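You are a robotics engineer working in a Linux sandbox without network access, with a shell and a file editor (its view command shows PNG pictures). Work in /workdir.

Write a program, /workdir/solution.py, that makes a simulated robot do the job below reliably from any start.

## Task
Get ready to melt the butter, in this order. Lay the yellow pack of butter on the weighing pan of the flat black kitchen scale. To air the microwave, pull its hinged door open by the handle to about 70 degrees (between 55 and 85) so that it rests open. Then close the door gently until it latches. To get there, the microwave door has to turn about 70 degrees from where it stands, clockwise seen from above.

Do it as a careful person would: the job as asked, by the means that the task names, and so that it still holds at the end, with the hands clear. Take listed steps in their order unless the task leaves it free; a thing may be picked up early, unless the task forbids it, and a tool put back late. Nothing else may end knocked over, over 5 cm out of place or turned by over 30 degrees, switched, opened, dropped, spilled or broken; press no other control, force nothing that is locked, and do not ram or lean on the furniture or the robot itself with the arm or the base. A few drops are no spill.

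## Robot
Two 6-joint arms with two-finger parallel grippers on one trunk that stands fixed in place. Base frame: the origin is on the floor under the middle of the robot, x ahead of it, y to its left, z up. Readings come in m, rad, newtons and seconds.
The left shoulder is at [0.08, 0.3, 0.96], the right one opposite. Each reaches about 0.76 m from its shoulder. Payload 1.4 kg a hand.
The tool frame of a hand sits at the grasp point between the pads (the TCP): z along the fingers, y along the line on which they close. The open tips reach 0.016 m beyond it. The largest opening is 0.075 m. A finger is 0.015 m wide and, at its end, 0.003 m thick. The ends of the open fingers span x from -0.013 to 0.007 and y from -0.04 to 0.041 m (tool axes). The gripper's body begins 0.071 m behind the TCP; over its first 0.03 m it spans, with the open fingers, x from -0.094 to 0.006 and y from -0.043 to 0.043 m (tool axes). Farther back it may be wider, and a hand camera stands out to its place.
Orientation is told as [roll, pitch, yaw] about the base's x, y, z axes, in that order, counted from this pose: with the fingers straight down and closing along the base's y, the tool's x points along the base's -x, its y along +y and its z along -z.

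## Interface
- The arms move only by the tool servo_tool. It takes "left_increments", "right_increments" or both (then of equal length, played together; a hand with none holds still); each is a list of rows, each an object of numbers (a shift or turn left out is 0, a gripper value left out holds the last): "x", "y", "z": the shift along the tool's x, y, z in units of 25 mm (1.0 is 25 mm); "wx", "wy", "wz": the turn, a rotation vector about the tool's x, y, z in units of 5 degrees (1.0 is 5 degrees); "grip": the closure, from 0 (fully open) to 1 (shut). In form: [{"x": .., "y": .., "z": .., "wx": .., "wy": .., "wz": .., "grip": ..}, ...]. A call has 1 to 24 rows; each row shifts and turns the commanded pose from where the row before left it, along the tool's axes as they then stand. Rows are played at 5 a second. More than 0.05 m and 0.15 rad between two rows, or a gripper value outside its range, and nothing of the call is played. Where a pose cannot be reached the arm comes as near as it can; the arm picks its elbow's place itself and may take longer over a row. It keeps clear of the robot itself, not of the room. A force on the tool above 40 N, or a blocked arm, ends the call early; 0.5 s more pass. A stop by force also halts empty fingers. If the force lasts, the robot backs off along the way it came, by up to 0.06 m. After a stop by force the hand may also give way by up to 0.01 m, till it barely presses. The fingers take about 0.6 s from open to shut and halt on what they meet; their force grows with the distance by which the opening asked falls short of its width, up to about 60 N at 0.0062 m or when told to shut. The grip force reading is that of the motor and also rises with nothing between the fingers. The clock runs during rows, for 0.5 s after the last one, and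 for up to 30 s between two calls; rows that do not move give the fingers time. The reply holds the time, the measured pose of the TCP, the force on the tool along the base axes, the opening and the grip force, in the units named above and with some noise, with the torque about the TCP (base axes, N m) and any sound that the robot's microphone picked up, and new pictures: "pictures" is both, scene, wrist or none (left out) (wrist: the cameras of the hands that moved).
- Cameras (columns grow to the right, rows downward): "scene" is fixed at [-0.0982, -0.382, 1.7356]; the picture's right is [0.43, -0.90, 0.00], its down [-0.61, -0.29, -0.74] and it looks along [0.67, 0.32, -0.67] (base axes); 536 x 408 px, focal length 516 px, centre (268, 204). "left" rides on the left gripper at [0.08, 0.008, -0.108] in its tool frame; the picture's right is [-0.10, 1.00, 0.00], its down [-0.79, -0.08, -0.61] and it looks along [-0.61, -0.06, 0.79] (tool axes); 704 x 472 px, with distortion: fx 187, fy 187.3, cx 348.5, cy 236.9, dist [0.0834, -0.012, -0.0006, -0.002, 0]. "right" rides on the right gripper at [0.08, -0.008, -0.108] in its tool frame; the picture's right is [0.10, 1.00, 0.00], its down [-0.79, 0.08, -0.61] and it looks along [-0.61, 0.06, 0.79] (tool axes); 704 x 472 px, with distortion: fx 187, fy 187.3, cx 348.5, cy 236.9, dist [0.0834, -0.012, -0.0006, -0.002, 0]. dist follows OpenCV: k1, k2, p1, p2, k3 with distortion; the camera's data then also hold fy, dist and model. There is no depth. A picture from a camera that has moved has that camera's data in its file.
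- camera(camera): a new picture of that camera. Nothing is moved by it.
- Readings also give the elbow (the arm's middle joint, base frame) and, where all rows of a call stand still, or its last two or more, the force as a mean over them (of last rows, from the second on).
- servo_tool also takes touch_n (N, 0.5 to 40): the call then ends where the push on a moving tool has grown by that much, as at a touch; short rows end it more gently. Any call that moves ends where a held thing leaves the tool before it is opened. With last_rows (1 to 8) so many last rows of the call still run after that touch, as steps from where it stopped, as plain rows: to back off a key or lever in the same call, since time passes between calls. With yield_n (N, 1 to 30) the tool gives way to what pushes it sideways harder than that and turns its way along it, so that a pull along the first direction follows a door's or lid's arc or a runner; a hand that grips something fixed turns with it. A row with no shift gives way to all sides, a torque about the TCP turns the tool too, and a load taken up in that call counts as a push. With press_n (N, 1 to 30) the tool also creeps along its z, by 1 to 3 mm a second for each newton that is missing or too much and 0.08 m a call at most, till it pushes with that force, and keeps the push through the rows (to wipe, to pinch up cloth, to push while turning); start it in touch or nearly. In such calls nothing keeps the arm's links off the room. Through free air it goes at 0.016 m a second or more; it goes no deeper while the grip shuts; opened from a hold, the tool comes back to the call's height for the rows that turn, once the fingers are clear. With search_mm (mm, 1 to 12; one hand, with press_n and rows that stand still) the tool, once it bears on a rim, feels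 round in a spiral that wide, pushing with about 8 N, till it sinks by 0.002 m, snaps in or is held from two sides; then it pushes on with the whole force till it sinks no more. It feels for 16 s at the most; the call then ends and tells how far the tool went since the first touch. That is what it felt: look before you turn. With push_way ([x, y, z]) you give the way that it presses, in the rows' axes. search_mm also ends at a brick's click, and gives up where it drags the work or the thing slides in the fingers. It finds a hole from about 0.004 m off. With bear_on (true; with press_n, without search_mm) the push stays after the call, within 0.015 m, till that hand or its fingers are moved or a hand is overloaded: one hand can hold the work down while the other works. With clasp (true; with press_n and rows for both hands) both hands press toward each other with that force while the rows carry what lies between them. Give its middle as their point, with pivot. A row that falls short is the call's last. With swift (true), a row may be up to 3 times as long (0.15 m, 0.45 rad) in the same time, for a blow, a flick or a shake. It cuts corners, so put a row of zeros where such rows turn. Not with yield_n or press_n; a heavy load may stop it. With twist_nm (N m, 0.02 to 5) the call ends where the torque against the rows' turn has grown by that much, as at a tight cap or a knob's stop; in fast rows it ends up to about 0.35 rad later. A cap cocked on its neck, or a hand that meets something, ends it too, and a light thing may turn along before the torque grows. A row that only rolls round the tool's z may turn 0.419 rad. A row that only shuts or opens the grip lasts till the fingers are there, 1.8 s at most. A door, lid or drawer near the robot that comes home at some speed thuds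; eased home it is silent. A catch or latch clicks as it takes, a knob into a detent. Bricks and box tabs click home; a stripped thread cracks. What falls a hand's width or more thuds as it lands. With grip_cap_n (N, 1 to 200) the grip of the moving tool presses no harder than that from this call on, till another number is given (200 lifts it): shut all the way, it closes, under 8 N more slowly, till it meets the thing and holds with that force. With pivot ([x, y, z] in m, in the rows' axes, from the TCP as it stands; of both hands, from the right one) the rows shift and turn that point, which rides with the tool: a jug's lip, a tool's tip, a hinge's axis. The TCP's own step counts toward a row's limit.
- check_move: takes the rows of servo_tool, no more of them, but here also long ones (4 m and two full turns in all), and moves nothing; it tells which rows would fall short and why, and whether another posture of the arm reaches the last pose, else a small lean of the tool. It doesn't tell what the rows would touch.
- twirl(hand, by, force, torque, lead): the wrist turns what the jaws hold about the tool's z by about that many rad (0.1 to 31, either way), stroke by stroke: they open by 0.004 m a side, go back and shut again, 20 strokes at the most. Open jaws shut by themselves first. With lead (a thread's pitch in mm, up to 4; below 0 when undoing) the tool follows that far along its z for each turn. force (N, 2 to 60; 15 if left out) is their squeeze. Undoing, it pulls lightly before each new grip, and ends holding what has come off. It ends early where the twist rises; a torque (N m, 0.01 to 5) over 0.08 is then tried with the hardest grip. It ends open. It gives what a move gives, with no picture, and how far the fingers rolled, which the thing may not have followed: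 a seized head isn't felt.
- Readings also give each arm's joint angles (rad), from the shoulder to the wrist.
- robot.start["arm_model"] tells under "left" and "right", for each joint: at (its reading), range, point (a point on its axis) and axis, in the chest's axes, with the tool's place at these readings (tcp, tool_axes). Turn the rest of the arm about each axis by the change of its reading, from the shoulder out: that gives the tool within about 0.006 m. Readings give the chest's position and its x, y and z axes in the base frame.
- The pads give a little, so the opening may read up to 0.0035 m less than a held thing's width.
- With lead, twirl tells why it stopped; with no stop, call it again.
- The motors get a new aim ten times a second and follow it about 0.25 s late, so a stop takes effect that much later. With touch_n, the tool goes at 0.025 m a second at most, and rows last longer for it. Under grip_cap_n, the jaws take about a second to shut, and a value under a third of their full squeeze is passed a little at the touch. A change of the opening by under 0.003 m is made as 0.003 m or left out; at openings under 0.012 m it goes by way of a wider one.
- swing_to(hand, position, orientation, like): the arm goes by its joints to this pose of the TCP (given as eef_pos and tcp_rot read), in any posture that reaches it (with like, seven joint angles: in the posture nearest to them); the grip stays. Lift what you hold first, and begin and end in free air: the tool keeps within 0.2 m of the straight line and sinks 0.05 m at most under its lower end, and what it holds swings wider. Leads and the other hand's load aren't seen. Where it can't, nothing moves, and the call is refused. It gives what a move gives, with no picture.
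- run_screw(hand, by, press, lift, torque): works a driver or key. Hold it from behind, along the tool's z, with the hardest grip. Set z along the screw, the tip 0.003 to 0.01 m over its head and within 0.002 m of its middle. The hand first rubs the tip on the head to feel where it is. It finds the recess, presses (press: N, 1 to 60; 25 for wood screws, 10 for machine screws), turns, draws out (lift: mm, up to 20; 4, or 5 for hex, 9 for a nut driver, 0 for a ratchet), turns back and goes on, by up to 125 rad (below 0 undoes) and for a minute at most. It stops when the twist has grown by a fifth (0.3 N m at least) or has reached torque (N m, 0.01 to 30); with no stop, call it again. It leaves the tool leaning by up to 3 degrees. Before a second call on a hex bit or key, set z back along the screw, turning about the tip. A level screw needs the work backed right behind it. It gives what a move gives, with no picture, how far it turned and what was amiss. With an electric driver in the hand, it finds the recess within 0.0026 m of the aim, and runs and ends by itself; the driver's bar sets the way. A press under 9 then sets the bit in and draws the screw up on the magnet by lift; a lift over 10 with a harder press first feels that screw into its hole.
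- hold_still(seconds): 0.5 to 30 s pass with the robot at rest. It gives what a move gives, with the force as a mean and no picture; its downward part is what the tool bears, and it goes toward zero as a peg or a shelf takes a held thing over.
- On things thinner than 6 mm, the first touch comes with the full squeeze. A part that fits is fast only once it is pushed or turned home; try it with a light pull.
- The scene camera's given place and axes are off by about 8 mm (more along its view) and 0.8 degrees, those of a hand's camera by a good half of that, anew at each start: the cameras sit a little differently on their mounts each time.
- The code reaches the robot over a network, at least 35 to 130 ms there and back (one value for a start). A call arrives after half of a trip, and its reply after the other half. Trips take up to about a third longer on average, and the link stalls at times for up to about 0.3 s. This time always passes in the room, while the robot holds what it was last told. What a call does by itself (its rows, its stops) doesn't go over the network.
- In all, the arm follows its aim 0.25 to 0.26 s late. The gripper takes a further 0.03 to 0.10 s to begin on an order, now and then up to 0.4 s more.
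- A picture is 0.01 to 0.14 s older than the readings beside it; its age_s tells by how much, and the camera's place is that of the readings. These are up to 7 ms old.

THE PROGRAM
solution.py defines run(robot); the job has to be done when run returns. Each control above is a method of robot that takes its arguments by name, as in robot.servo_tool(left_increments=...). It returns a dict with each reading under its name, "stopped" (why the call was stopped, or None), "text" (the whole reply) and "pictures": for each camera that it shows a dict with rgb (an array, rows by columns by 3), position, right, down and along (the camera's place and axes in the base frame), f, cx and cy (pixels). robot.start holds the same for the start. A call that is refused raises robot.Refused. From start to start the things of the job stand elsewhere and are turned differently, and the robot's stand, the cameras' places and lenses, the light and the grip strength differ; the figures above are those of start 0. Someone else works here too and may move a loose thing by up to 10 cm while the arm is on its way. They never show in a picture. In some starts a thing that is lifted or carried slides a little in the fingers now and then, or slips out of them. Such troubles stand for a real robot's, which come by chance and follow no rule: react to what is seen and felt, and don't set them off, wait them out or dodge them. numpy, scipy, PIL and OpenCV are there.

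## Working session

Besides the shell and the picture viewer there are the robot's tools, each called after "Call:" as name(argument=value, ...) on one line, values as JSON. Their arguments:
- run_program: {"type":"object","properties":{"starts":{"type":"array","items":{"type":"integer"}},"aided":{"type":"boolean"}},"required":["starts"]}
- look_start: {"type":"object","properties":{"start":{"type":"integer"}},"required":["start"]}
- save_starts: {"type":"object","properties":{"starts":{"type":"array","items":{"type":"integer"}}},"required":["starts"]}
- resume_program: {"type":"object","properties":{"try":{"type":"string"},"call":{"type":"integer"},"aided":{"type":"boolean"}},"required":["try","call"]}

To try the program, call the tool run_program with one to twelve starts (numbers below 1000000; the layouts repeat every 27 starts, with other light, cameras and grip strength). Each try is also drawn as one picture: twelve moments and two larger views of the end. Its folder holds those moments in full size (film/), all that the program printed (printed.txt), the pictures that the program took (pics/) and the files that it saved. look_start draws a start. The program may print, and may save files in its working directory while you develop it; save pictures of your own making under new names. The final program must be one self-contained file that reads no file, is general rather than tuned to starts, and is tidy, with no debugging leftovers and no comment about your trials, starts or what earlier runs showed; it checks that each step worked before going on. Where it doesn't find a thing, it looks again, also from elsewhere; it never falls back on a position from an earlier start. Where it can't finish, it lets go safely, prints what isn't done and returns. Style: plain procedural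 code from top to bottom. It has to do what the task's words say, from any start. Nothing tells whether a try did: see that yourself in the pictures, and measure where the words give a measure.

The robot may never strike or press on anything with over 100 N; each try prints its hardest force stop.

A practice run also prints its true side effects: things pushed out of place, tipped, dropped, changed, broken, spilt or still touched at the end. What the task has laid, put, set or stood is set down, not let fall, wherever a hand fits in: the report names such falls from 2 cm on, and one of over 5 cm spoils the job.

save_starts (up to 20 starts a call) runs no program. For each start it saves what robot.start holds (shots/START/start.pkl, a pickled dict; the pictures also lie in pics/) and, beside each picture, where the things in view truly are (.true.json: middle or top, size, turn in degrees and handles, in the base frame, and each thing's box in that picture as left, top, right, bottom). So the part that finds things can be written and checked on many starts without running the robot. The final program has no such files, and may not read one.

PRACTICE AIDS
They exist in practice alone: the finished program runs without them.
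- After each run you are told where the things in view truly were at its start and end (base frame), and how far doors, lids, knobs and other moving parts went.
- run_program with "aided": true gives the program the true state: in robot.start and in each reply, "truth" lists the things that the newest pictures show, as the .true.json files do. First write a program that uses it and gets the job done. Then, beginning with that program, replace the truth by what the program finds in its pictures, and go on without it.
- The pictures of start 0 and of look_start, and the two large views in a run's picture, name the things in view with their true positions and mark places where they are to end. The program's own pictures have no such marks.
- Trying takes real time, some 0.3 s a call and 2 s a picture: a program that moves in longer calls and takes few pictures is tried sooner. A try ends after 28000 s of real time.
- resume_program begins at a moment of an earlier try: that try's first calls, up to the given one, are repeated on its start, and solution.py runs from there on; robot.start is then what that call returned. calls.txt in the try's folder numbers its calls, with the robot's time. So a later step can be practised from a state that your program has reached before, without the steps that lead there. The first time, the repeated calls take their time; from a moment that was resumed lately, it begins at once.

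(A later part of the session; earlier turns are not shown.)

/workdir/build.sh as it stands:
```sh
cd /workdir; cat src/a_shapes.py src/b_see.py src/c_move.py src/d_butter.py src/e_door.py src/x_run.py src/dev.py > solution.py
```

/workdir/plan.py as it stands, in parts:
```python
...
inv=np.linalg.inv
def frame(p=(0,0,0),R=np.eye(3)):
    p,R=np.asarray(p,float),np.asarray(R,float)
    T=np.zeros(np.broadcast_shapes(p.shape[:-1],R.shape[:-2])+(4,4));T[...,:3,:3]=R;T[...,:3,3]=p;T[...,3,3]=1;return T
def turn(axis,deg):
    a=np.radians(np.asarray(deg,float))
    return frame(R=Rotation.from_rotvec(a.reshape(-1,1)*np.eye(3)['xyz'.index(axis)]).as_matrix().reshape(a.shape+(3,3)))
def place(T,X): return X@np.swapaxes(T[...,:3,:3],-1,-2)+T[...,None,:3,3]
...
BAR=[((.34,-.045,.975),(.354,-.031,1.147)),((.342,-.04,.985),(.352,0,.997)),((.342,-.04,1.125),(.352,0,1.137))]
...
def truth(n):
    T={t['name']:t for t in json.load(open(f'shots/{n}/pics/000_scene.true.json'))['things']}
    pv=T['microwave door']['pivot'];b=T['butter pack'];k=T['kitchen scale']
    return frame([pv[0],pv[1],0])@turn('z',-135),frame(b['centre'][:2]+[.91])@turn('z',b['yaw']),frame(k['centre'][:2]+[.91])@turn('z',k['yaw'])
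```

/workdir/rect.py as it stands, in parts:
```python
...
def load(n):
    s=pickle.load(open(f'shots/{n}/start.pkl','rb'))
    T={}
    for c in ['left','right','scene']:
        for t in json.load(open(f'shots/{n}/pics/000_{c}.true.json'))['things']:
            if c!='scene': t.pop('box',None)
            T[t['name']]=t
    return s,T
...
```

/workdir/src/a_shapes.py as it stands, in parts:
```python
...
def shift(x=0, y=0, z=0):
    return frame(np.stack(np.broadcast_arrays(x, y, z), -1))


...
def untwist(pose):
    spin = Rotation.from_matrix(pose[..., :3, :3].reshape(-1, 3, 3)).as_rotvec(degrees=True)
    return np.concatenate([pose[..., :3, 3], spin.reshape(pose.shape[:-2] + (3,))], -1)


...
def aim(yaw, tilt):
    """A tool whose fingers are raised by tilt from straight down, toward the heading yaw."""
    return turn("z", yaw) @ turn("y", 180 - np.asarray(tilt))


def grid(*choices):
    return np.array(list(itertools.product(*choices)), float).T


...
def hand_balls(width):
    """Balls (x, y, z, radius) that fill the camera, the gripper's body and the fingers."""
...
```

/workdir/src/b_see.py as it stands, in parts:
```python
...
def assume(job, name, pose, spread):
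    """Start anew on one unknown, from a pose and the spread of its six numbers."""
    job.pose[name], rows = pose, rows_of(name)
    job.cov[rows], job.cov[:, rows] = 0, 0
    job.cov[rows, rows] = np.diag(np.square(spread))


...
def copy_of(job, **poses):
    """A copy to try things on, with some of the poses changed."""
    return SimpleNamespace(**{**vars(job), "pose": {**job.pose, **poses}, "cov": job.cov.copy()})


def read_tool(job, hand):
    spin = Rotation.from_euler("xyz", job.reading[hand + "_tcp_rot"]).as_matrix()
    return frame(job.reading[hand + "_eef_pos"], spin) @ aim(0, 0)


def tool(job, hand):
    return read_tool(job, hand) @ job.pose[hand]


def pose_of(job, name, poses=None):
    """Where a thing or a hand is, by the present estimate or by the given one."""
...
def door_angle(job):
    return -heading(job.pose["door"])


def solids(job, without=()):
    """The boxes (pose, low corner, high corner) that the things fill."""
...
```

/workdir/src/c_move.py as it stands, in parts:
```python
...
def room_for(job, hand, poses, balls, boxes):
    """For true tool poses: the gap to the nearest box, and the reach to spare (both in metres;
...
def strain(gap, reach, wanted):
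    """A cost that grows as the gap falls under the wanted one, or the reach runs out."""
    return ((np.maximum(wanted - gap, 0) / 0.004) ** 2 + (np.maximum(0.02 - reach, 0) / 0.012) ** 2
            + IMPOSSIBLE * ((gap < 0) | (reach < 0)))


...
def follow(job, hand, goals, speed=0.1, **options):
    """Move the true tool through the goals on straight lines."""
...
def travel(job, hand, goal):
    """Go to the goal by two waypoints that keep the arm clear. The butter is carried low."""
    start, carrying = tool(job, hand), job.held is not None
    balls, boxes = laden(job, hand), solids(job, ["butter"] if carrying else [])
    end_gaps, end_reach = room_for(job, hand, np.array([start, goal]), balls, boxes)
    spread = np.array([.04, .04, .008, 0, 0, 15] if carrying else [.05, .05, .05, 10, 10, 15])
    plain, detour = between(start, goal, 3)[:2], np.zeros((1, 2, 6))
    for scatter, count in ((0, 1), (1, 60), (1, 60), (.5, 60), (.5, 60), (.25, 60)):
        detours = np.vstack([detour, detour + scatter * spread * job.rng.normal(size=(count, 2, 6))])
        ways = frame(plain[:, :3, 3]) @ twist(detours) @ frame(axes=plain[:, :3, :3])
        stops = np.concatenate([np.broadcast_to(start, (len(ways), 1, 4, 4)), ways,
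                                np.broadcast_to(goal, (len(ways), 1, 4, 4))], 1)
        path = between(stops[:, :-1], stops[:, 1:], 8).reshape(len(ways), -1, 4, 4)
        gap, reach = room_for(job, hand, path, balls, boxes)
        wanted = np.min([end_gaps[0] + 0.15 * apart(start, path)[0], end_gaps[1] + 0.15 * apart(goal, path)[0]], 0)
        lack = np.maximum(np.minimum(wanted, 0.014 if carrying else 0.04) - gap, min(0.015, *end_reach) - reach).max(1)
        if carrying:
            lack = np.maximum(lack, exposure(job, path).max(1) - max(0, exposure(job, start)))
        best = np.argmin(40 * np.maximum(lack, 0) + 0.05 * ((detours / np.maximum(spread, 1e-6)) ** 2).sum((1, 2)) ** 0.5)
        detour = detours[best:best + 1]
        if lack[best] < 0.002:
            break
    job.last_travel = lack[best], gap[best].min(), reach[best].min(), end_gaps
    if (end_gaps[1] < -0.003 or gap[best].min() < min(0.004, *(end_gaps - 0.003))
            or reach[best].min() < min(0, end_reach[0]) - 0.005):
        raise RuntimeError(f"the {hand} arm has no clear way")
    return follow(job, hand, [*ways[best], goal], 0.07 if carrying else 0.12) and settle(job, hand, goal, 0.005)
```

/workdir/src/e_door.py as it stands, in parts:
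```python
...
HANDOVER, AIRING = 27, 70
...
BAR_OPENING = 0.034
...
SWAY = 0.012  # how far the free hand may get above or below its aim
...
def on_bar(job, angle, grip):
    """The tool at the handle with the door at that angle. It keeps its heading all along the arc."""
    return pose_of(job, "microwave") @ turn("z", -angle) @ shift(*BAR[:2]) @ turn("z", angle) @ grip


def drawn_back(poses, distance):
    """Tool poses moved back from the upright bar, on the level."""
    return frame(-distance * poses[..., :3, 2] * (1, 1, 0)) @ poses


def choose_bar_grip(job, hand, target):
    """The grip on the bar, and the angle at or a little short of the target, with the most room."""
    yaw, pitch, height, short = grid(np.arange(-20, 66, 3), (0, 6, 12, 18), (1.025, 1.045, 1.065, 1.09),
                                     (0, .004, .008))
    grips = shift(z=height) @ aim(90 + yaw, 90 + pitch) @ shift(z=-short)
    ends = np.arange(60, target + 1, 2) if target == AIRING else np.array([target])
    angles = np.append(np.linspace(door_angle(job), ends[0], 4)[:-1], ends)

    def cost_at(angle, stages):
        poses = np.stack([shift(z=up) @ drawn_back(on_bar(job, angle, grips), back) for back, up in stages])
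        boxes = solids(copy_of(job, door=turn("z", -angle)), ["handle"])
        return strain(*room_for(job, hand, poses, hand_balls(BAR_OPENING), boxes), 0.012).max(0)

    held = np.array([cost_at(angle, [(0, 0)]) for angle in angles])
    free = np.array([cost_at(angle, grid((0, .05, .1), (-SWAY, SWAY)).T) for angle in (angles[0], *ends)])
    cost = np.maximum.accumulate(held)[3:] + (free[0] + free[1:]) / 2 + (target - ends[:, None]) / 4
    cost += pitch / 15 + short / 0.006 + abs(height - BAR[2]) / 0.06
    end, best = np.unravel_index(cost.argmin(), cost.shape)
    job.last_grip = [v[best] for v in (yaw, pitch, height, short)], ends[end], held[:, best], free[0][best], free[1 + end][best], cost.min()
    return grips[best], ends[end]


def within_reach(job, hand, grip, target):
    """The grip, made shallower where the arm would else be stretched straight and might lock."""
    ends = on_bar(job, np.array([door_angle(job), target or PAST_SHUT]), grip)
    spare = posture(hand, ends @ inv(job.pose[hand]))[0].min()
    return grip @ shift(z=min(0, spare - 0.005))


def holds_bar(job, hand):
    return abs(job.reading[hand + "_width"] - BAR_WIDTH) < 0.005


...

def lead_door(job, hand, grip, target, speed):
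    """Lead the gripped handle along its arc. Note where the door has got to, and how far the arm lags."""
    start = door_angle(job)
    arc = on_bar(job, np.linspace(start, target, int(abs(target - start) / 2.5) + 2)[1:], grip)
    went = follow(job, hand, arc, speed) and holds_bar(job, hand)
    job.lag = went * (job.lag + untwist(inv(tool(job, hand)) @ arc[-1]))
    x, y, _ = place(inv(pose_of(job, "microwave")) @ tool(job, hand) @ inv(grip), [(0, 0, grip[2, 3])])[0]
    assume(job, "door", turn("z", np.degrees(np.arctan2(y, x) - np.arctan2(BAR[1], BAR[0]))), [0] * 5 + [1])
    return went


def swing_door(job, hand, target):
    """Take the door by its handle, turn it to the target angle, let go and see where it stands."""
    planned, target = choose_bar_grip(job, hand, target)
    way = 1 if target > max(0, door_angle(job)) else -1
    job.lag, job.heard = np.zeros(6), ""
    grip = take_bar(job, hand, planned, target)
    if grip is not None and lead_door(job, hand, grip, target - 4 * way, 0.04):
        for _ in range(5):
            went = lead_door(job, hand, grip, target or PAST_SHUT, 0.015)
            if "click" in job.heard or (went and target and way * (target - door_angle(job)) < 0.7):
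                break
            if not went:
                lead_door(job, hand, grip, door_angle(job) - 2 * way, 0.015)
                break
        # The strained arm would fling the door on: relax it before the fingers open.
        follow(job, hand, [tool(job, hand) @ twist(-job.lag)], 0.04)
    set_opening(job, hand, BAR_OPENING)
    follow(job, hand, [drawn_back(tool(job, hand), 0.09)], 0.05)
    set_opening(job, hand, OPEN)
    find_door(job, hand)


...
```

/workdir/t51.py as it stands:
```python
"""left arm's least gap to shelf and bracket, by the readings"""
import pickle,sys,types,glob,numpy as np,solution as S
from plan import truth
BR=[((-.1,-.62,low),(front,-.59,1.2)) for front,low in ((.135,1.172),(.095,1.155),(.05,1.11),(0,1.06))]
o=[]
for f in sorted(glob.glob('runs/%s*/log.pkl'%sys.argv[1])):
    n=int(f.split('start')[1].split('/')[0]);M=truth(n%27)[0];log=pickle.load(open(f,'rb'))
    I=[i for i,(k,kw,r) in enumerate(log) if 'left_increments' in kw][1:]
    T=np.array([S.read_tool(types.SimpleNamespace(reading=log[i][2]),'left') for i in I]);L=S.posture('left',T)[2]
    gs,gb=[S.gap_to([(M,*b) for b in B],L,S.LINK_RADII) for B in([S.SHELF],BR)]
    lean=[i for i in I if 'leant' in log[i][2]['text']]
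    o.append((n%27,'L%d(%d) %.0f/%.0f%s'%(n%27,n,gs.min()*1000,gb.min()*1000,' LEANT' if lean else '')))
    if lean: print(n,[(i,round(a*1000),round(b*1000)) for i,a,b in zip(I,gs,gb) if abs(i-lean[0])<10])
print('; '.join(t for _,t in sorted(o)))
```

Call:
run_program(starts=[136,153,155,161,144,149])

```text
start 136: the simulator could not run this start; take another

start 153: the program ran to its end; ended at 239 s after 103 calls; force stops 0; side effects: none; picture: runs/019_start153/film.png
truly, at the start (base frame, m): butter pack middle [0.573, -0.287, 0.93], turned 159.0 degrees; kitchen scale pan top [0.53, -0.53, 0.928], turned -135.0 degrees; microwave door middle [0.786, -0.184, 1.061], turned to 0.0 degrees (shut 0.0, open 100.0); oven temperature dial middle [0.47, -0.187, 0.816], turned to -0.0 degrees (shut 0.0, open 260.0); oven mode dial middle [0.71, 0.053, 0.816], turned to 0.0 degrees (shut 0.0, open 270.0); kitchen scale tare button middle [0.418, -0.496, 0.929], slid to -0.0 (shut 0.0, open 0.002); microwave start button middle [0.586, -0.361, 0.959], slid to -0.0 (shut 0.0, open 0.002); microwave stop button middle [0.617, -0.33, 0.959], slid to -0.0 (shut 0.0, open 0.002); kitchen scale middle [0.518, -0.518, 0.919], turned -135.0 degrees; microwave time dial middle [0.595, -0.339, 1.067], turned to -0.0 degrees (shut 0.0, open 330.0); oven door middle [0.611, -0.088, 0.53], turned to -0.0 degrees (shut 0.0, open 88.0)
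truly, at the end (base frame, m): butter pack middle [0.542, -0.524, 0.948], turned 168.0 degrees; kitchen scale pan top [0.53, -0.53, 0.928], turned -135.0 degrees; microwave door middle [0.786, -0.184, 1.061], turned to -0.0 degrees (shut 0.0, open 100.0); microwave time dial middle [0.595, -0.339, 1.067], turned to -0.0 degrees (shut 0.0, open 330.0); kitchen scale tare button middle [0.418, -0.496, 0.929], slid to -0.0 (shut 0.0, open 0.002); microwave start button middle [0.586, -0.361, 0.959], slid to -0.0 (shut 0.0, open 0.002); microwave stop button middle [0.617, -0.33, 0.959], slid to -0.0 (shut 0.0, open 0.002); kitchen scale middle [0.518, -0.518, 0.919], turned -135.0 degrees; oven temperature dial middle [0.47, -0.187, 0.816], turned to -0.0 degrees (shut 0.0, open 260.0)
truly, parts that move: microwave door turns from 0 (shut) to 100 (open) degrees: 0 at the start, 0 to 59.8 on the way, -0 at the end; oven temperature dial turns from 0 (shut) to 260 (open) degrees: -0 at the start, -0 to -0 on the way, -0 at the end; oven mode dial turns from 0 (shut) to 270 (open) degrees: 0 at the start, 0 to 0 on the way, 0 at the end; kitchen scale tare button slides from 0 (shut) to 2 (open) mm: -0 at the start, -0 to -0 on the way, -0 at the end; microwave start button slides from 0 (shut) to 2 (open) mm: -0 at the start, -0 to -0 on the way, -0 at the end; microwave stop button slides from 0 (shut) to 2 (open) mm: -0 at the start, -0 to -0 on the way, -0 at the end; microwave time dial turns from 0 (shut) to 330 (open) degrees: -0 at the start, -0 to -0 on the way, -0 at the end; oven door turns from 0 (shut) to 88 (open) degrees: -0 at the start, -0 to -0 on the way, -0 at the end
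Done: the butter is on the scale, and the microwave is aired and latched.

start 155: the program ran to its end; ended at 231 s after 103 calls; force stops 0; side effects: none; picture: runs/019_start155/film.png
truly, at the start (base frame, m): butter pack middle [0.527, -0.272, 0.93], turned -14.0 degrees; kitchen scale pan top [0.465, -0.52, 0.928], turned -135.0 degrees; microwave door middle [0.786, -0.184, 1.061], turned to 0.0 degrees (shut 0.0, open 100.0); kitchen scale tare button middle [0.352, -0.485, 0.929], slid to -0.0 (shut 0.0, open 0.002); kitchen scale middle [0.452, -0.507, 0.919], turned -135.0 degrees; oven mode dial middle [0.71, 0.053, 0.816], turned to 0.0 degrees (shut 0.0, open 270.0); oven temperature dial middle [0.47, -0.187, 0.816], turned to -0.0 degrees (shut 0.0, open 260.0); oven door middle [0.611, -0.088, 0.53], turned to -0.0 degrees (shut 0.0, open 88.0); microwave start button middle [0.586, -0.361, 0.959], slid to -0.0 (shut 0.0, open 0.002); microwave time dial middle [0.595, -0.339, 1.067], turned to -0.0 degrees (shut 0.0, open 330.0)
truly, at the end (base frame, m): butter pack middle [0.464, -0.52, 0.948], turned -15.0 degrees; kitchen scale pan top [0.465, -0.52, 0.928], turned -135.0 degrees; microwave door middle [0.786, -0.184, 1.061], turned to -0.0 degrees (shut 0.0, open 100.0); microwave time dial middle [0.595, -0.339, 1.067], turned to -0.0 degrees (shut 0.0, open 330.0); kitchen scale tare button middle [0.352, -0.485, 0.929], slid to -0.0 (shut 0.0, open 0.002); microwave start button middle [0.586, -0.361, 0.959], slid to -0.0 (shut 0.0, open 0.002); kitchen scale middle [0.452, -0.507, 0.919], turned -135.0 degrees; microwave stop button middle [0.617, -0.33, 0.959], slid to -0.0 (shut 0.0, open 0.002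); oven temperature dial middle [0.47, -0.187, 0.816], turned to -0.0 degrees (shut 0.0, open 260.0)
truly, parts that move: microwave door turns from 0 (shut) to 100 (open) degrees: 0 at the start, 0 to 62.4 on the way, -0 at the end; kitchen scale tare button slides from 0 (shut) to 2 (open) mm: -0 at the start, -0 to -0 on the way, -0 at the end; oven mode dial turns from 0 (shut) to 270 (open) degrees: 0 at the start, 0 to 0 on the way, 0 at the end; oven temperature dial turns from 0 (shut) to 260 (open) degrees: -0 at the start, -0 to -0 on the way, -0 at the end; oven door turns from 0 (shut) to 88 (open) degrees: -0 at the start, -0 to -0 on the way, -0 at the end; microwave start button slides from 0 (shut) to 2 (open) mm: -0 at the start, -0 to -0 on the way, -0 at the end; microwave time dial turns from 0 (shut) to 330 (open) degrees: -0 at the start, -0 to -0 on the way, -0 at the end; microwave stop button slides from 0 (shut) to 2 (open) mm: -0 at the start, -0 to -0 on the way, -0 at the end
Done: the butter is on the scale, and the microwave is aired and latched.

start 161: the program ran to its end; ended at 241 s after 104 calls; force stops 0; side effects: none; picture: runs/019_start161/film.png
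truly, at the start (base frame, m): butter pack middle [0.553, -0.239, 0.93], turned -172.0 degrees; kitchen scale pan top [0.52, -0.464, 0.928], turned -135.0 degrees; microwave door middle [0.786, -0.184, 1.061], turned to 0.0 degrees (shut 0.0, open 100.0); oven temperature dial middle [0.47, -0.187, 0.816], turned to -0.0 degrees (shut 0.0, open 260.0); kitchen scale tare button middle [0.408, -0.429, 0.929], slid to -0.0 (shut 0.0, open 0.002); oven mode dial middle [0.71, 0.053, 0.816], turned to 0.0 degrees (shut 0.0, open 270.0); kitchen scale middle [0.508, -0.451, 0.919], turned -135.0 degrees; microwave start button middle [0.586, -0.361, 0.959], slid to -0.0 (shut 0.0, open 0.002); microwave stop button middle [0.617, -0.33, 0.959], slid to -0.0 (shut 0.0, open 0.002); microwave time dial middle [0.595, -0.339, 1.067], turned to -0.0 degrees (shut 0.0, open 330.0); oven door middle [0.611, -0.088, 0.53], turned to -0.0 degrees (shut 0.0, open 88.0)
truly, at the end (base frame, m): butter pack middle [0.519, -0.468, 0.948], turned -180.0 degrees; kitchen scale pan top [0.52, -0.464, 0.928], turned -135.0 degrees; microwave door middle [0.786, -0.184, 1.061], turned to -0.0 degrees (shut 0.0, open 100.0); kitchen scale tare button middle [0.408, -0.429, 0.929], slid to -0.0 (shut 0.0, open 0.002); microwave time dial middle [0.595, -0.339, 1.067], turned to -0.0 degrees (shut 0.0, open 330.0); kitchen scale middle [0.508, -0.451, 0.919], turned -135.0 degrees; microwave start button middle [0.586, -0.361, 0.959], slid to -0.0 (shut 0.0, open 0.002); microwave stop button middle [0.617, -0.33, 0.959], slid to -0.0 (shut 0.0, open 0.002); oven temperature dial middle [0.47, -0.187, 0.816], turned to -0.0 degrees (shut 0.0, open 260.0)
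truly, parts that move: microwave door turns from 0 (shut) to 100 (open) degrees: 0 at the start, 0 to 62.6 on the way, -0 at the end; oven temperature dial turns from 0 (shut) to 260 (open) degrees: -0 at the start, -0 to -0 on the way, -0 at the end; kitchen scale tare button slides from 0 (shut) to 2 (open) mm: -0 at the start, -0 to -0 on the way, -0 at the end; oven mode dial turns from 0 (shut) to 270 (open) degrees: 0 at the start, 0 to 0 on the way, 0 at the end; microwave start button slides from 0 (shut) to 2 (open) mm: -0 at the start, -0 to -0 on the way, -0 at the end; microwave stop button slides from 0 (shut) to 2 (open) mm: -0 at the start, -0 to -0 on the way, -0 at the end; microwave time dial turns from 0 (shut) to 330 (open) degrees: -0 at the start, -0 to -0 on the way, -0 at the end; oven door turns from 0 (shut) to 88 (open) degrees: -0 at the start, -0 to -0 on the way, -0 at the end
Done: the butter is on the scale, and the microwave is aired and latched.

start 144: the program ran to its end; ended at 245 s after 108 calls; force stops 1, the hardest at 40 N; side effects: none; picture: runs/019_start144/film.png
truly, at the start (base frame, m): butter pack middle [0.631, -0.257, 0.93], turned -176.0 degrees; kitchen scale pan top [0.544, -0.544, 0.928], turned -135.0 degrees; microwave door middle [0.822, -0.219, 1.061], turned to 0.0 degrees (shut 0.0, open 100.0); oven temperature dial middle [0.505, -0.222, 0.816], turned to -0.0 degrees (shut 0.0, open 260.0); kitchen scale tare button middle [0.432, -0.51, 0.929], slid to -0.0 (shut 0.0, open 0.002); kitchen scale middle [0.532, -0.532, 0.919], turned -135.0 degrees; microwave start button middle [0.622, -0.396, 0.959], slid to -0.0 (shut 0.0, open 0.002); microwave stop button middle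 [0.653, -0.365, 0.959], slid to -0.0 (shut 0.0, open 0.002); microwave time dial middle [0.631, -0.374, 1.067], turned to -0.0 degrees (shut 0.0, open 330.0)
truly, at the end (base frame, m): butter pack middle [0.543, -0.546, 0.948], turned 180.0 degrees; kitchen scale pan top [0.544, -0.544, 0.928], turned -135.0 degrees; microwave door middle [0.822, -0.219, 1.061], turned to -0.0 degrees (shut 0.0, open 100.0); kitchen scale tare button middle [0.432, -0.51, 0.929], slid to -0.0 (shut 0.0, open 0.002); microwave time dial middle [0.631, -0.374, 1.067], turned to -0.0 degrees (shut 0.0, open 330.0); microwave start button middle [0.622, -0.396, 0.959], slid to -0.0 (shut 0.0, open 0.002); microwave stop button middle [0.653, -0.365, 0.959], slid to -0.0 (shut 0.0, open 0.002); kitchen scale middle [0.532, -0.532, 0.919], turned -135.0 degrees; oven temperature dial middle [0.505, -0.222, 0.816], turned to -0.0 degrees (shut 0.0, open 260.0)
truly, parts that move: microwave door turns from 0 (shut) to 100 (open) degrees: 0 at the start, 0 to 61.4 on the way, -0 at the end; oven temperature dial turns from 0 (shut) to 260 (open) degrees: -0 at the start, -0 to -0 on the way, -0 at the end; kitchen scale tare button slides from 0 (shut) to 2 (open) mm: -0 at the start, -0 to -0 on the way, -0 at the end; microwave start button slides from 0 (shut) to 2 (open) mm: -0 at the start, -0 to -0 on the way, -0 at the end; microwave stop button slides from 0 (shut) to 2 (open) mm: -0 at the start, -0 to -0 on the way, -0 at the end; microwave time dial turns from 0 (shut) to 330 (open) degrees: -0 at the start, -0 to -0 on the way, -0 at the end; oven mode dial turns from 0 (shut) to 270 (open) degrees: 0 at the start, 0 to 0 on the way, 0 at the end; microwave turntable turns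 from 0 (shut) to 90 (open) degrees: 0 at the start, 0 to 0 on the way, 0 at the end
Done: the butter is on the scale, and the microwave is aired and latched.

start 149: the program ran to its end; ended at 243 s after 110 calls; force stops 0; side effects: none; picture: runs/019_start149/film.png
truly, at the start (base frame, m): butter pack middle [0.661, -0.203, 0.93], turned 133.0 degrees; kitchen scale pan top [0.59, -0.449, 0.928], turned -135.0 degrees; microwave door middle [0.857, -0.113, 1.061], turned to 0.0 degrees (shut 0.0, open 100.0); kitchen scale tare button middle [0.478, -0.414, 0.929], slid to -0.0 (shut 0.0, open 0.002); oven temperature dial middle [0.541, -0.116, 0.816], turned to -0.0 degrees (shut 0.0, open 260.0); kitchen scale middle [0.578, -0.436, 0.919], turned -135.0 degrees; microwave time dial middle [0.666, -0.268, 1.067], turned to -0.0 degrees (shut 0.0, open 330.0); oven mode dial middle [0.781, 0.124, 0.816], turned to 0.0 degrees (shut 0.0, open 270.0); salt shaker middle [0.326, 0.531, 1.254], turned -45.0 degrees; pepper mill middle [0.386, 0.485, 1.3], turned -45.0 degrees; white vinegar bottle middle [0.46, 0.439, 1.326], turned -45.0 degrees; bag of flour middle [0.556, 0.386, 1.304], turned -41.0 degrees
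truly, at the end (base frame, m): butter pack middle [0.594, -0.456, 0.948], turned 132.0 degrees; kitchen scale pan top [0.59, -0.449, 0.928], turned -135.0 degrees; microwave door middle [0.857, -0.113, 1.061], turned to -0.0 degrees (shut 0.0, open 100.0); kitchen scale tare button middle [0.478, -0.414, 0.929], slid to -0.0 (shut 0.0, open 0.002); kitchen scale middle [0.578, -0.436, 0.919], turned -135.0 degrees; microwave time dial middle [0.666, -0.268, 1.067], turned to -0.0 degrees (shut 0.0, open 330.0); microwave start button middle [0.657, -0.29, 0.959], slid to -0.0 (shut 0.0, open 0.002); microwave stop button middle [0.688, -0.259, 0.959], slid to -0.0 (shut 0.0, open 0.002); oven temperature dial middle [0.541, -0.116, 0.816], turned to -0.0 degrees (shut 0.0, open 260.0)
truly, parts that move: microwave door turns from 0 (shut) to 100 (open) degrees: 0 at the start, 0 to 69.9 on the way, -0 at the end; kitchen scale tare button slides from 0 (shut) to 2 (open) mm: -0 at the start, -0 to -0 on the way, -0 at the end; oven temperature dial turns from 0 (shut) to 260 (open) degrees: -0 at the start, -0 to -0 on the way, -0 at the end; microwave time dial turns from 0 (shut) to 330 (open) degrees: -0 at the start, -0 to -0 on the way, -0 at the end; oven mode dial turns from 0 (shut) to 270 (open) degrees: 0 at the start, 0 to 0 on the way, 0 at the end; microwave start button slides from 0 (shut) to 2 (open) mm: -0 at the start, -0 to -0 on the way, -0 at the end; microwave stop button slides from 0 (shut) to 2 (open) mm: -0 at the start, -0 to -0 on the way, -0 at the end; microwave turntable turns from 0 (shut) to 90 (open) degrees: 0 at the start, 0 to 0 on the way, 0 at the end
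Done: the butter is on the scale, and the microwave is aired and latched.
```

```bash
cd /workdir; python3 t51.py 019; grep -n -i "stopped\|leant\|out of reach\|thud\|click" runs/019_start*/dbg.txt | cut -c1-330
```

```text
L9(144) 19/70; L14(149) 14/24; L18(153) 14/61; L20(155) 3/50; L26(161) 10/54
runs/019_start144/dbg.txt:109:  #62 t147.9 left 9rows [0.6204 0.0462 1.0326] F [0.8, -0.5, 0.2] w 0.011 32.3 stopped in row 9 (left hand): the force on the tool passed its limit at 40 N (the readings are from after the stop); the commanded pose is now the measured one stopped in row 9 (left hand): the force on the tool passed it
runs/019_start144/dbg.txt:166:  #101 t233.5 right 12rows [ 0.6752 -0.2972  1.0696] F [-12.4, -1.6, 0.5] w 0.011 30.6  heard: click
runs/019_start149/dbg.txt:166:  #102 t229.6 right 12rows [ 0.7159 -0.1914  1.0599] F [-14.1, -3.0, -0.2] w 0.0114 40.9  heard: click
runs/019_start153/dbg.txt:161:  #96 t226.6 right 12rows [ 0.6323 -0.2654  1.0768] F [-15.1, -2.1, 0.5] w 0.0111 30.4  heard: click
runs/019_start155/dbg.txt:158:  #96 t219.6 right 12rows [ 0.6423 -0.2625  1.0674] F [-15.2, -1.0, -0.4] w 0.0112 36.0  heard: click
runs/019_start161/dbg.txt:155:  #96 t227.6 right 12rows [ 0.6453 -0.2636  1.0632] F [-14.8, -2.9, -1.3] w 0.0113 31.8  heard: click
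```

```bash
cd /workdir; sed -n 84,128p runs/019_start144/dbg.txt | cut -c1-250; python3 - <<'E'
import pickle
log=pickle.load(open('runs/019_start144/log.pkl','rb'))
print(log[62][2]['text'])
E
```

```text
  #46 t101.3 right 9rows [ 0.5312 -0.0961  1.06  ] F [5.1, 2.6, -0.1] w 0.0342 0.0 
  #47 t102.7 right 3rows [ 0.531  -0.0958  1.06  ] F [3.8, 2.8, -0.8] w 0.0749 0.0 
  #48 fit right ok 54/54 chi 1 0.2s right err [ 2.8  0.1 -3.9] [-1.1 -0.  -3.4] mount [ 2.2 -2.2 -0.2] 
  #48 fit right ok 184/221 chi 1 0.7s microwave [ 0.9391 -0.0694  0.001 ] -134.3 door 26.9 right err [ 2.7 -2.7 -2. ] [-0.7 -0.7 -3.7] mount [ 2.6 -2.   0.2]
  #49 t107.5 right 12rows [ 0.3728 -0.2987  1.1407] F [1.7, 1.4, -1.4] w 0.0749 0.1 
     settled True 0.005 [ 1.5 -1.2  0.5  0.1 -0.2  0.5]
  #50 t109.8 left 8rows [0.2675 0.1659 0.8717] F [1.9, 0.1, 1.1] w 0.0749 0.0 
   bar grip left ([19.0, 0.0, 1.025, 0.0], 60, array([  0.    ,   0.0078,   0.    ,   0.0145,   0.9825,   6.7569, 117.6791, 133.4877, 153.4594]), 0.25000000000002476, 0.3862976099727902, 3.432675472979422)
  #51 t126.5 left 18rows [ 0.5034 -0.1005  1.0259] F [-5.1, 6.4, 0.5] w 0.0749 0.1 
     settle off [ 0.1 -0.7 -5.   0.3  0.5  0.2]
  #52 t127.3 left 1rows [ 0.5069 -0.1034  1.026 ] F [-6.0, 7.4, 0.3] w 0.0749 0.0 
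     settled True 0.005 [ 0.  -1.8 -0.6  0.2  0.1  0.1]
  #53 fit left ok 42/54 chi 5 0.4s left err [-0.  0.  0.] [ 0. -0. -0.] mount [ 2.8 -3.7 -7.8] 
  #53 fit left ok 190/203 chi 5 1.5s microwave [ 0.9387 -0.0692  0.0012] -134.2 door 26.9 left err [ 7.1  5.6 -1.9] [2.  1.8 3.5] mount [ 2.8 -3.7 -7.8]
  #54 t130.5 left 3rows [ 0.5082 -0.1035  1.0272] F [-1.9, 2.2, 1.3] w 0.0346 0.2 
  #55 t132.3 left 6rows [ 0.5543 -0.133   1.0373] F [-7.7, 8.3, -0.1] w 0.0346 0.1 
     settle off [-3.6 -2.8 -1.7  0.3 -0.8  0.1]
  #56 t133.2 left 1rows [ 0.5571 -0.1328  1.0352] F [-3.8, 2.5, 0.3] w 0.0346 0.0 
     settled True 0.003 [-1.6 -1.5  0.7  0.1 -0.  -0. ]
  #57 fit left ok 183/194 chi 0 0.9s microwave [ 0.9387 -0.0693  0.0012] -134.2 door 26.8 left err [ 7.8  6.6 -1.3] [2.1 1.8 3.6] mount [ 2.8 -3.7 -7.8]
  #58 t136.2 left 3rows [ 0.5573 -0.1327  1.0352] F [-3.4, 2.3, -0.4] w 0.0346 0.0 
  #59 t137.8 left 5rows [ 0.5981 -0.1509  1.0334] F [-10.0, 9.9, -0.2] w 0.0346 0.1 
     settled True 0.003 [ 1.   1.1  0.5 -0.4 -0.1  0.1]
  #60 t139.9 left 3rows [ 0.5985 -0.1512  1.0337] F [-4.2, 2.4, -0.4] w 0.0114 32.8 
  #61 t145.3 left 24rows [0.6116 0.0227 1.0327] F [12.9, -6.5, 0.7] w 0.011 31.8 
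  #62 t147.9 left 9rows [0.6204 0.0462 1.0326] F [0.8, -0.5, 0.2] w 0.011 32.3 stopped in row 9 (left hand): the force on the tool passed its limit at 40 N (the readings are from after the stop); the commanded pose is now the measured one stopped in 
  #63 t149.8 left 6rows [0.6185 0.0433 1.0337] F [20.2, -8.0, -1.2] w 0.011 32.0 
  #64 t150.8 left 2rows [0.6198 0.0456 1.0328] F [9.2, -3.7, 0.0] w 0.011 32.2 
  #65 t152.2 left 3rows [0.6192 0.0447 1.0325] F [3.7, -1.2, 0.0] w 0.0342 0.0 
  #66 t154.7 left 9rows [0.538  0.0808 1.0295] F [3.9, -2.4, 0.8] w 0.0342 0.0 
  #67 t156.1 left 3rows [0.5367 0.0812 1.0286] F [2.8, 0.3, -2.2] w 0.0749 0.0 
  #68 fit left ok 54/54 chi 5 0.2s left err [ 7.8  6.6 -1.3] [2.1 1.8 3.6] mount [ 2.8 -3.5 -8.1] 
  #68 fit left ok 136/158 chi 2 0.7s microwave [ 0.9391 -0.0699  0.0012] -134.3 door 60.7 left err [ 6.3  6.3 -5. ] [2.2 1.8 3. ] mount [ 2.8 -3.5 -8.1]
  #70 fit left ok 54/54 chi 5 0.3s left err [ 6.3  6.3 -5. ] [2.2 1.8 3. ] mount [ 2.7 -3.6 -8.1] 
  #70 fit left ok 136/157 chi 0 0.8s microwave [ 0.9391 -0.0699  0.0012] -134.3 door 60.7 left err [ 6.3  6.4 -5.2] [2.2 1.8 3. ] mount [ 2.8 -3.5 -8.1]
   bar grip left ([19.0, 0.0, 1.025, 0.0], 27, array([0.0515, 0.    , 0.0078, 0.    ]), 0.631986055007204, 0.25000000000002476, 1.0924879100407656)
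  #71 t169.3 left 3rows [0.5263 0.0895 1.0394] F [2.2, -1.8, -0.2] w 0.0749 0.0 
     settle off [-6.3 -2.3  1.4  0.1 -1.2  0. ]
  #72 t170.2 left 1rows [0.5261 0.0914 1.0334] F [2.5, -2.2, -1.6] w 0.0749 0.0 
     settled True 0.005 [-0.4 -0.7  0.2  0.1  0.1 -0.2]
  #73 fit left ok 54/54 chi 5 0.2s left err [ 6.3  6.4 -5.2] [2.2 1.8 3. ] mount [ 2.8 -3.4 -7.8] 
  #73 fit left ok 142/161 chi 3 0.7s microwave [ 0.9392 -0.0701  0.0012] -134.3 door 60.9 left err [ 5.9  4.8 -6. ] [2.5 1.8 2.9] mount [ 2.8 -3.5 -8.1]
  #74 t174.1 left 3rows [0.5256 0.092  1.0322] F [2.2, -2.0, 0.0] w 0.0342 0.0 
  #75 t175.9 left 6rows [0.5742 0.0722 1.0355] F [-5.6, 2.1, 0.0] w 0.0342 0.1 
     settle off [-2.9 -0.5 -3.9  0.4 -0.4 -0.3]
time: 147.9
left_eef_pos: [0.6204, 0.0462, 1.0326]
left_tcp_rot: [-2.398, -1.499, 2.023]
left_force: [0.8, -0.5, 0.2]
left_moment: [-0.1, -0.33, 0.01]
left_width: 0.011
left_grip_force: 32.3
left_joint angles: [0.44, 0.531, 0.0, 1.794, -0.808, 1.635, 0.045]
left_elbow: [0.199, 0.2352, 1.1881]
right_eef_pos: [0.3723, -0.299, 1.1431]
right_tcp_rot: [0.255, -1.295, -0.279]
right_force: [0.5, 1.6, -0.4]
right_moment: [-0.01, 0.0, -0.01]
right_width: 0.0749
right_grip_force: 0.1
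right_joint angles: [0.0, -0.681, 0.0, 2.155, 0.363, 1.585, 0.075]
right_elbow: [-0.086, -0.3001, 1.165]
left joints allow a turn about the tool's z of: [2.094, -1.92]
chest position: [-0.0001, -0.0001, 0.9602]
chest axes: [[1.0, 0.0001, 0.0], [-0.0001, 1.0, 0.0], [0.0, 0.0, 1.0]]
stops so far: 1, the hardest at 40 N
stopped in row 9 (left hand): the force on the tool passed its limit at 40 N (the readings are from after the stop); the commanded pose is now the measured one
```

```bash
cd /workdir; cat t32.py | head -30; python3 t32.py 019_start144 59 66; sed -n 60,68p runs/019_start144/calls.txt | cut -c1-200
```

```text
import pickle,sys,numpy as np,solution as S,types
from numpy.linalg import inv
log=pickle.load(open(f'runs/{sys.argv[1]}/log.pkl','rb'));a,b=map(int,sys.argv[2:4])
rd=lambda r,h:S.read_tool(types.SimpleNamespace(reading=r),h)
C={h:rd(log[0][2],h) for h in('left','right')}
for i,(k,kw,r) in enumerate(log):
    if k!='servo_tool': continue
    h='left' if 'left_increments' in kw else 'right'
    for row in kw[h+'_increments']: C[h]=C[h]@S.twist(np.array([row.get(x,0) for x in('x','y','z','wx','wy','wz')])*([.025]*3+[5]*3))
    T=rd(r,h)
    if a<=i<=b and 'pictures' not in kw: print(i,h[0],len(kw[h+'_increments']),((C[h]-T)[:3,3]*1000).round(),(C[h][:3,:3]@S.untwist(inv(T)@C[h])[3:]).round(1),r[h+'_force'],r[h+'_moment'],r[h+'_width'])
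59 l 5 [ 4.  1. -5.] [-0.1  0.7  0. ] [-10.0, 9.9, -0.2] [-0.08, -0.15, 0.0] 0.0346
60 l 3 [ 3.  1. -6.] [-0.1  0.7  0.3] [-4.2, 2.4, -0.4] [0.08, -0.03, 0.16] 0.0114
61 l 24 [-6.  3. -4.] [-0.2  2.2  0. ] [12.9, -6.5, 0.7] [0.15, 0.06, -0.07] 0.011
62 l 9 [-16.   3.  -3.] [-0.6  3.7 -1.6] [0.8, -0.5, 0.2] [-0.1, -0.33, 0.01] 0.011
63 l 6 [-27.  -1.  -1.] [-0.8  5.2 -3. ] [20.2, -8.0, -1.2] [0.2, 0.05, 0.1] 0.011
64 l 2 [-17.   1.  -2.] [-0.8  3.7 -1.8] [9.2, -3.7, 0.0] [0.06, 0.1, 0.06] 0.011
65 l 3 [-16.   2.  -2.] [-0.6  3.6 -1.7] [3.7, -1.2, 0.0] [0.02, 0.01, 0.05] 0.0342
66 l 9 [-16.   4.   6.] [-1.   2.9 -1.6] [3.9, -2.4, 0.8] [0.08, 0.11, 0.02] 0.0342
60 139.9 s servo_tool
61 145.3 s servo_tool
62 147.9 s servo_tool
63 149.8 s servo_tool
64 150.8 s servo_tool
65 152.2 s servo_tool
66 154.7 s servo_tool
67 156.1 s servo_tool
68 156.9 s servo_tool
```

```bash
cd /workdir; python3 - <<'E'
import pickle,glob,numpy as np,types,solution as S
from plan import truth
np.set_printoptions(precision=3,suppress=True,linewidth=200)
for f in sorted(glob.glob('runs/01[689]_start*/log.pkl')):
    n=int(f.split('start')[1].split('/')[0]);M=truth(n%27)[0];log=pickle.load(open(f,'rb'))
    I=[i for i,(k,kw,r) in enumerate(log) if 'left_increments' in kw and r['left_width']<.02]
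    J=[i for i in I if i-I[0]<8][:5]
    o=[]
    for i in J:
        r=log[i][2];p=(np.linalg.inv(M)@S.read_tool(types.SimpleNamespace(reading=r),'left'))[:3,3]
        F=M[:3,:3].T@r['left_force'];u=p[:2]/np.linalg.norm(p[:2])
        o.append('%.0f° r%.0f Fr%.0f Ft%.0f'%(-np.degrees(np.arctan2(p[1],p[0]))-6.3,np.linalg.norm(p[:2])*1000,F[:2]@u,F[0]*u[1]-F[1]*u[0]))
    print(n,'L%d'%(n%27),' | '.join(o))
E
```

```text
103 L22 26° r352 Fr3 Ft3 | 54° r352 Fr4 Ft-2 | 62° r351 Fr1 Ft-1 | 67° r351 Fr5 Ft-6 | 66° r350 Fr-11 Ft6
119 L11 26° r353 Fr-1 Ft0 | 53° r355 Fr3 Ft-2 | 64° r354 Fr16 Ft-9 | 70° r354 Fr17 Ft-12 | 70° r353 Fr-9 Ft6
130 L22 27° r351 Fr4 Ft3 | 53° r351 Fr9 Ft-4 | 62° r350 Fr14 Ft-7 | 67° r350 Fr15 Ft-9 | 67° r350 Fr3 Ft-2
146 L11 26° r355 Fr4 Ft4 | 52° r357 Fr5 Ft-1 | 64° r356 Fr11 Ft-5 | 69° r355 Fr15 Ft-8 | 69° r354 Fr7 Ft-5
109 L1 26° r350 Fr4 Ft3 | 53° r348 Fr-1 Ft-2 | 56° r348 Fr-0 Ft-3 | 63° r350 Fr-9 Ft-2 | 62° r349 Fr1 Ft-1
111 L3 26° r342 Fr4 Ft4 | 54° r341 Fr0 Ft-2 | 65° r341 Fr7 Ft-4 | 70° r341 Fr6 Ft-5 | 70° r340 Fr-1 Ft1
115 L7 27° r347 Fr2 Ft4 | 53° r348 Fr-3 Ft-2 | 62° r349 Fr-4 Ft-2 | 65° r350 Fr-4 Ft-2 | 66° r351 Fr-6 Ft-2
116 L8 27° r355 Fr5 Ft5 | 54° r352 Fr-4 Ft-2 | 60° r352 Fr-14 Ft-1 | 60° r352 Fr-0 Ft-0
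120 L12 26° r348 Fr3 Ft4 | 52° r349 Fr-3 Ft-3 | 61° r350 Fr6 Ft-3 | 69° r350 Fr6 Ft-4 | 68° r350 Fr0 Ft-0
124 L16 26° r342 Fr3 Ft4 | 52° r342 Fr-12 Ft-1 | 63° r344 Fr5 Ft-3 | 69° r345 Fr4 Ft-4 | 68° r345 Fr1 Ft-1
134 L26 27° r345 Fr3 Ft4 | 53° r345 Fr-1 Ft-2 | 55° r345 Fr5 Ft-2 | 64° r346 Fr-9 Ft-3 | 63° r346 Fr3 Ft-2
157 L22 27° r354 Fr8 Ft4 | 54° r355 Fr6 Ft-2 | 64° r354 Fr15 Ft-7 | 69° r354 Fr16 Ft-11 | 69° r353 Fr-9 Ft6
144 L9 27° r353 Fr4 Ft3 | 55° r347 Fr-14 Ft-3 | 60° r346 Fr-1 Ft-0 | 59° r347 Fr-22 Ft-1 | 59° r347 Fr-10 Ft-0
149 L14 26° r361 Fr1 Ft1 | 53° r359 Fr-1 Ft-3 | 62° r359 Fr4 Ft-4 | 69° r358 Fr10 Ft-7 | 68° r357 Fr-4 Ft3
153 L18 26° r334 Fr3 Ft3 | 55° r335 Fr-4 Ft-2 | 56° r335 Fr-7 Ft-1 | 61° r337 Fr-16 Ft0 | 61° r336 Fr4 Ft-0
155 L20 26° r332 Fr4 Ft6 | 55° r333 Fr-2 Ft-1 | 57° r333 Fr1 Ft-2 | 64° r335 Fr-9 Ft-1 | 64° r335 Fr1 Ft-0
161 L26 27° r345 Fr2 Ft1 | 55° r344 Fr-3 Ft-3 | 56° r344 Fr-1 Ft-1 | 63° r346 Fr-11 Ft-1 | 63° r345 Fr1 Ft-0
```

```bash
cd /workdir; python3 - <<'E'
p='src/e_door.py';s=open(p).read()
old=s[s.index('def lead_door'):s.index('def swing_door')]
new='''def lead_door(job, hand, grip, target, speed):
    """Lead the gripped handle along its arc. Note where the door has got to, and how far the arm lags.
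    The arc starts where the hand is, so that no strain builds up against the hinge."""
    start = door_angle(job)
    as_held = inv(on_bar(job, start, frame())) @ tool(job, hand)
    arc = on_bar(job, np.linspace(start, target, int(abs(target - start) / 2.5) + 2)[1:], as_held)
    went = follow(job, hand, arc, speed) and holds_bar(job, hand)
    job.lag = went * (job.lag + untwist(inv(tool(job, hand)) @ arc[-1]))
    x, y, _ = place(inv(pose_of(job, "microwave")) @ tool(job, hand) @ inv(grip), [(0, 0, grip[2, 3])])[0]
    assume(job, "door", turn("z", np.degrees(np.arctan2(y, x) - np.arctan2(BAR[1], BAR[0]))), [0] * 5 + [1])
    return went


'''
s=s.replace(old,new);open(p,'w').write(s)
E
sh build.sh; cat > t54.py <<'E'
"""radial / tangential force while the bar is held"""
import pickle,glob,sys,numpy as np,types,solution as S
from plan import truth
for f in sorted(glob.glob('runs/%s*/log.pkl'%sys.argv[1])):
    n=int(f.split('start')[1].split('/')[0]);M=truth(n%27)[0];log=pickle.load(open(f,'rb'))
    o=[];last=-9
    for i,(k,kw,r) in enumerate(log):
        h='left' if 'left_increments' in kw else 'right'
        if k!='servo_tool' or not .008<r[h+'_width']<.016: continue
        p=(np.linalg.inv(M)@S.read_tool(types.SimpleNamespace(reading=r),h))[:3,3]
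        F=M[:3,:3].T@r[h+'_force'];u=p[:2]/np.linalg.norm(p[:2])
        if i>last+1: o.append('|'+h[0])
        last=i
        o.append('%.0f:%.0f/%.0f%s'%(-np.degrees(np.arctan2(p[1],p[0]))-6.3,F[:2]@u,F[0]*u[1]-F[1]*u[0],'!' if r['stopped'] or 'leant' in r['text'] or 'out of reach' in r['text'] else ''))
    print(n,'L%d'%(n%27),' '.join(o))
E
python3 t54.py 019; python3 t54.py 016; export OMP_NUM_THREADS=1; (python3 kinsim.py 1 0 9 > /tmp/k1 2>&1 &  python3 kinsim.py 1 0 22 > /tmp/k2 2>&1; wait); cat /tmp/k1 /tmp/k2
```

```text
144 L9 |r -0:2/1 22:-2/-2 27:-4/-2 27:-6/2 |l 27:4/3 55:-14/-3 60:-1/-0! 59:-22/-1 59:-10/-0 |l 60:4/1 30:8/9 26:9/12 26:3/5 |r 28:1/1 4:5/2 -1:11/7 -1:4/2
149 L14 |r -1:-2/0 21:7/-4 26:6/-5 26:3/-4 26:-4/1 |l 26:1/1 53:-1/-3 62:4/-4 69:10/-7 68:-4/3 |l 69:5/-2 41:12/4 31:6/4 27:1/0 27:4/3 |r 27:6/-3 4:11/3 -1:13/7 -1:10/5
153 L18 |r 0:3/3 22:1/-3 26:0/-5 26:2/-1 |l 26:3/3 55:-4/-2 56:-7/-1 61:-16/0 61:4/-0 |l 61:5/1 31:7/6 27:6/9 27:4/6 |r 27:3/-1 5:7/3 -0:13/8 -0:3/1
155 L20 |r -0:3/3 21:4/-3 27:-0/-2 26:-3/1 |l 26:4/6 55:-2/-1 57:1/-2 64:-9/-1 64:1/-0 |l 63:5/1 34:5/4 32:7/6 27:7/9 27:2/5 |r 28:4/-1 4:7/2 -1:12/9 -1:6/3
161 L26 |r -1:5/3 21:4/-3 26:3/-4 26:2/-1 |l 27:2/1 55:-3/-3 56:-1/-1 63:-11/-1 63:1/-0 |l 63:5/0 34:6/5 31:1/2 27:6/7 27:2/3 |r 27:5/-2 3:10/5 -1:13/7 -1:5/4
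103 L22 |r -0:2/2 21:7/-1 27:20/-7 27:2/-1 |l 26:3/3 54:4/-2 62:1/-1 67:5/-6 66:-11/6 |l 66:6/-3 39:10/3 31:12/6 27:16/10 26:-1/0 |r 27:4/-1 5:10/5 -0:6/3 -0:16/8
119 L11 |r -0:2/2 22:4/-1 27:5/-2 26:-5/1 |l 26:-1/0 53:3/-2 64:16/-9 70:17/-12 70:-9/6 |l 69:-2/2 42:5/1 32:16/8 28:7/7 28:4/3 |r 28:9/-2 4:18/6 -0:29/15 -0:18/10
130 L22 |r 0:1/1 21:11/-3 28:15/-4 27:-14/4 |l 27:4/3 53:9/-4 62:14/-7 67:15/-9 67:3/-2 |l 67:2/-2 39:-0/1 31:10/5 27:8/6 27:3/1 |r 28:2/-1 5:1/2 0:7/5 -0:-11/-5
146 L11 |r 8:-2/-1! |r 0:2/1 22:8/-3 27:10/-4 26:4/-1 |l 26:4/4 52:5/-1 64:11/-5 69:15/-8 69:7/-5 |l 69:1/-2 41:-0/2 32:8/4 28:9/7 28:2/2 |r 28:7/-2 5:10/4 -0:21/11 -0:20/11
9 Done th 62 calls 68 find_mir 37/21 travelr 42/28 take_bur 12/82 carry 11/77 set_butr 13/79 swing_dr 13/28 swing_cl 7/98 travell 26/72 swing_dl 10/58 31s
22 Done th 68 calls 66 find_mir 40/20 travelr 22/48 take_bur 14/158 carry 22/14 set_butr 13/15 swing_dr 7/7 travell 28/84 swing_dl 12/21 23s
```

```bash
cd /workdir; python3 - <<'E'
p='src/e_door.py';s=open(p).read()
old=s[s.index('def choose_bar_grip'):s.index('def within_reach')]
new='''def bar_cost(job, hand, grips, angle, stages):
    """What each grip costs the arm with the door at that angle, at the worst of the stages (back, up)."""
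    poses = np.stack([shift(z=up) @ drawn_back(on_bar(job, angle, grips), back) for back, up in stages])
    boxes = solids(copy_of(job, door=turn("z", -angle)), ["handle"])
    return strain(*room_for(job, hand, poses, hand_balls(BAR_OPENING), boxes), 0.012).max(0)


def choose_bar_grip(job, hand, target):
    """The grip on the bar, and the angle at or a little short of the target, with the most room."""
    yaw, pitch, height, short = grid(np.arange(-20, 66, 3), (0, 6, 12, 18), (1.025, 1.045, 1.065, 1.09),
                                     (0, .004, .008))
    grips = shift(z=height) @ aim(90 + yaw, 90 + pitch) @ shift(z=-short)
    ends = np.arange(60, target + 1, 2) if target == AIRING else np.array([target])
    angles = np.append(np.linspace(door_angle(job), ends[0], 4)[:-1], ends)
    approach = grid((0, .05, .1), (-SWAY, SWAY)).T
    held = np.array([bar_cost(job, hand, grips, angle, [(0, 0)]) for angle in angles])
    free = np.array([bar_cost(job, hand, grips, angle, approach) for angle in (angles[0], *ends)])
    cost = np.maximum.accumulate(held)[3:] + (free[0] + free[1:]) / 2 + (target - ends[:, None]) / 4
    cost += pitch / 15 + short / 0.006 + abs(height - BAR[2]) / 0.06
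    end, best = np.unravel_index(cost.argmin(), cost.shape)
    job.last_grip = [v[best] for v in (yaw, pitch, height, short)], ends[end], held[:, best], free[0][best], free[1 + end][best], cost.min()
    return grips[best], ends[end]


'''
s=s.replace(old,new);open(p,'w').write(s)
p='src/c_move.py';s=open(p).read()
s=s.replace('''        best = np.argmin(40 * np.maximum(lack, 0) + 0.05 * ((detours / np.maximum(spread, 1e-6)) ** 2).sum((1, 2)) ** 0.5)
''','''        best = np.argmin(40 * np.maximum(lack, 0) + 0.05 * norm(detours / np.maximum(spread, 1e-6), axis=(1, 2)))
''')
open(p,'w').write(s)
E
cat > final.sh <<'E'
cd /workdir; cat src/a_shapes.py src/b_see.py src/c_move.py src/d_butter.py src/e_door.py src/x_run.py | grep -v "job.last_" | python3 -c "import sys;print(sys.stdin.read().rstrip())" > ${1:-solution.py}
E
sh final.sh /tmp/final.py; awk 'length>120{print FILENAME": "FNR": "length}' /tmp/final.py; wc /tmp/final.py; python3 -m pyflakes /tmp/final.py 2>&1 | head; sh build.sh; python3 kinsim.py 1 0 8
```

```text
 1187  7464 56841 /tmp/final.py
python3.13: No module named pyflakes
8 Done th 62 calls 67 find_mir 39/21 travelr 41/23 take_bur 14/31 carry 15/36 set_butr 12/37 swing_dr 14/23 swing_cl 8/100 travell 26/63 swing_dl 8/63 28s
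```

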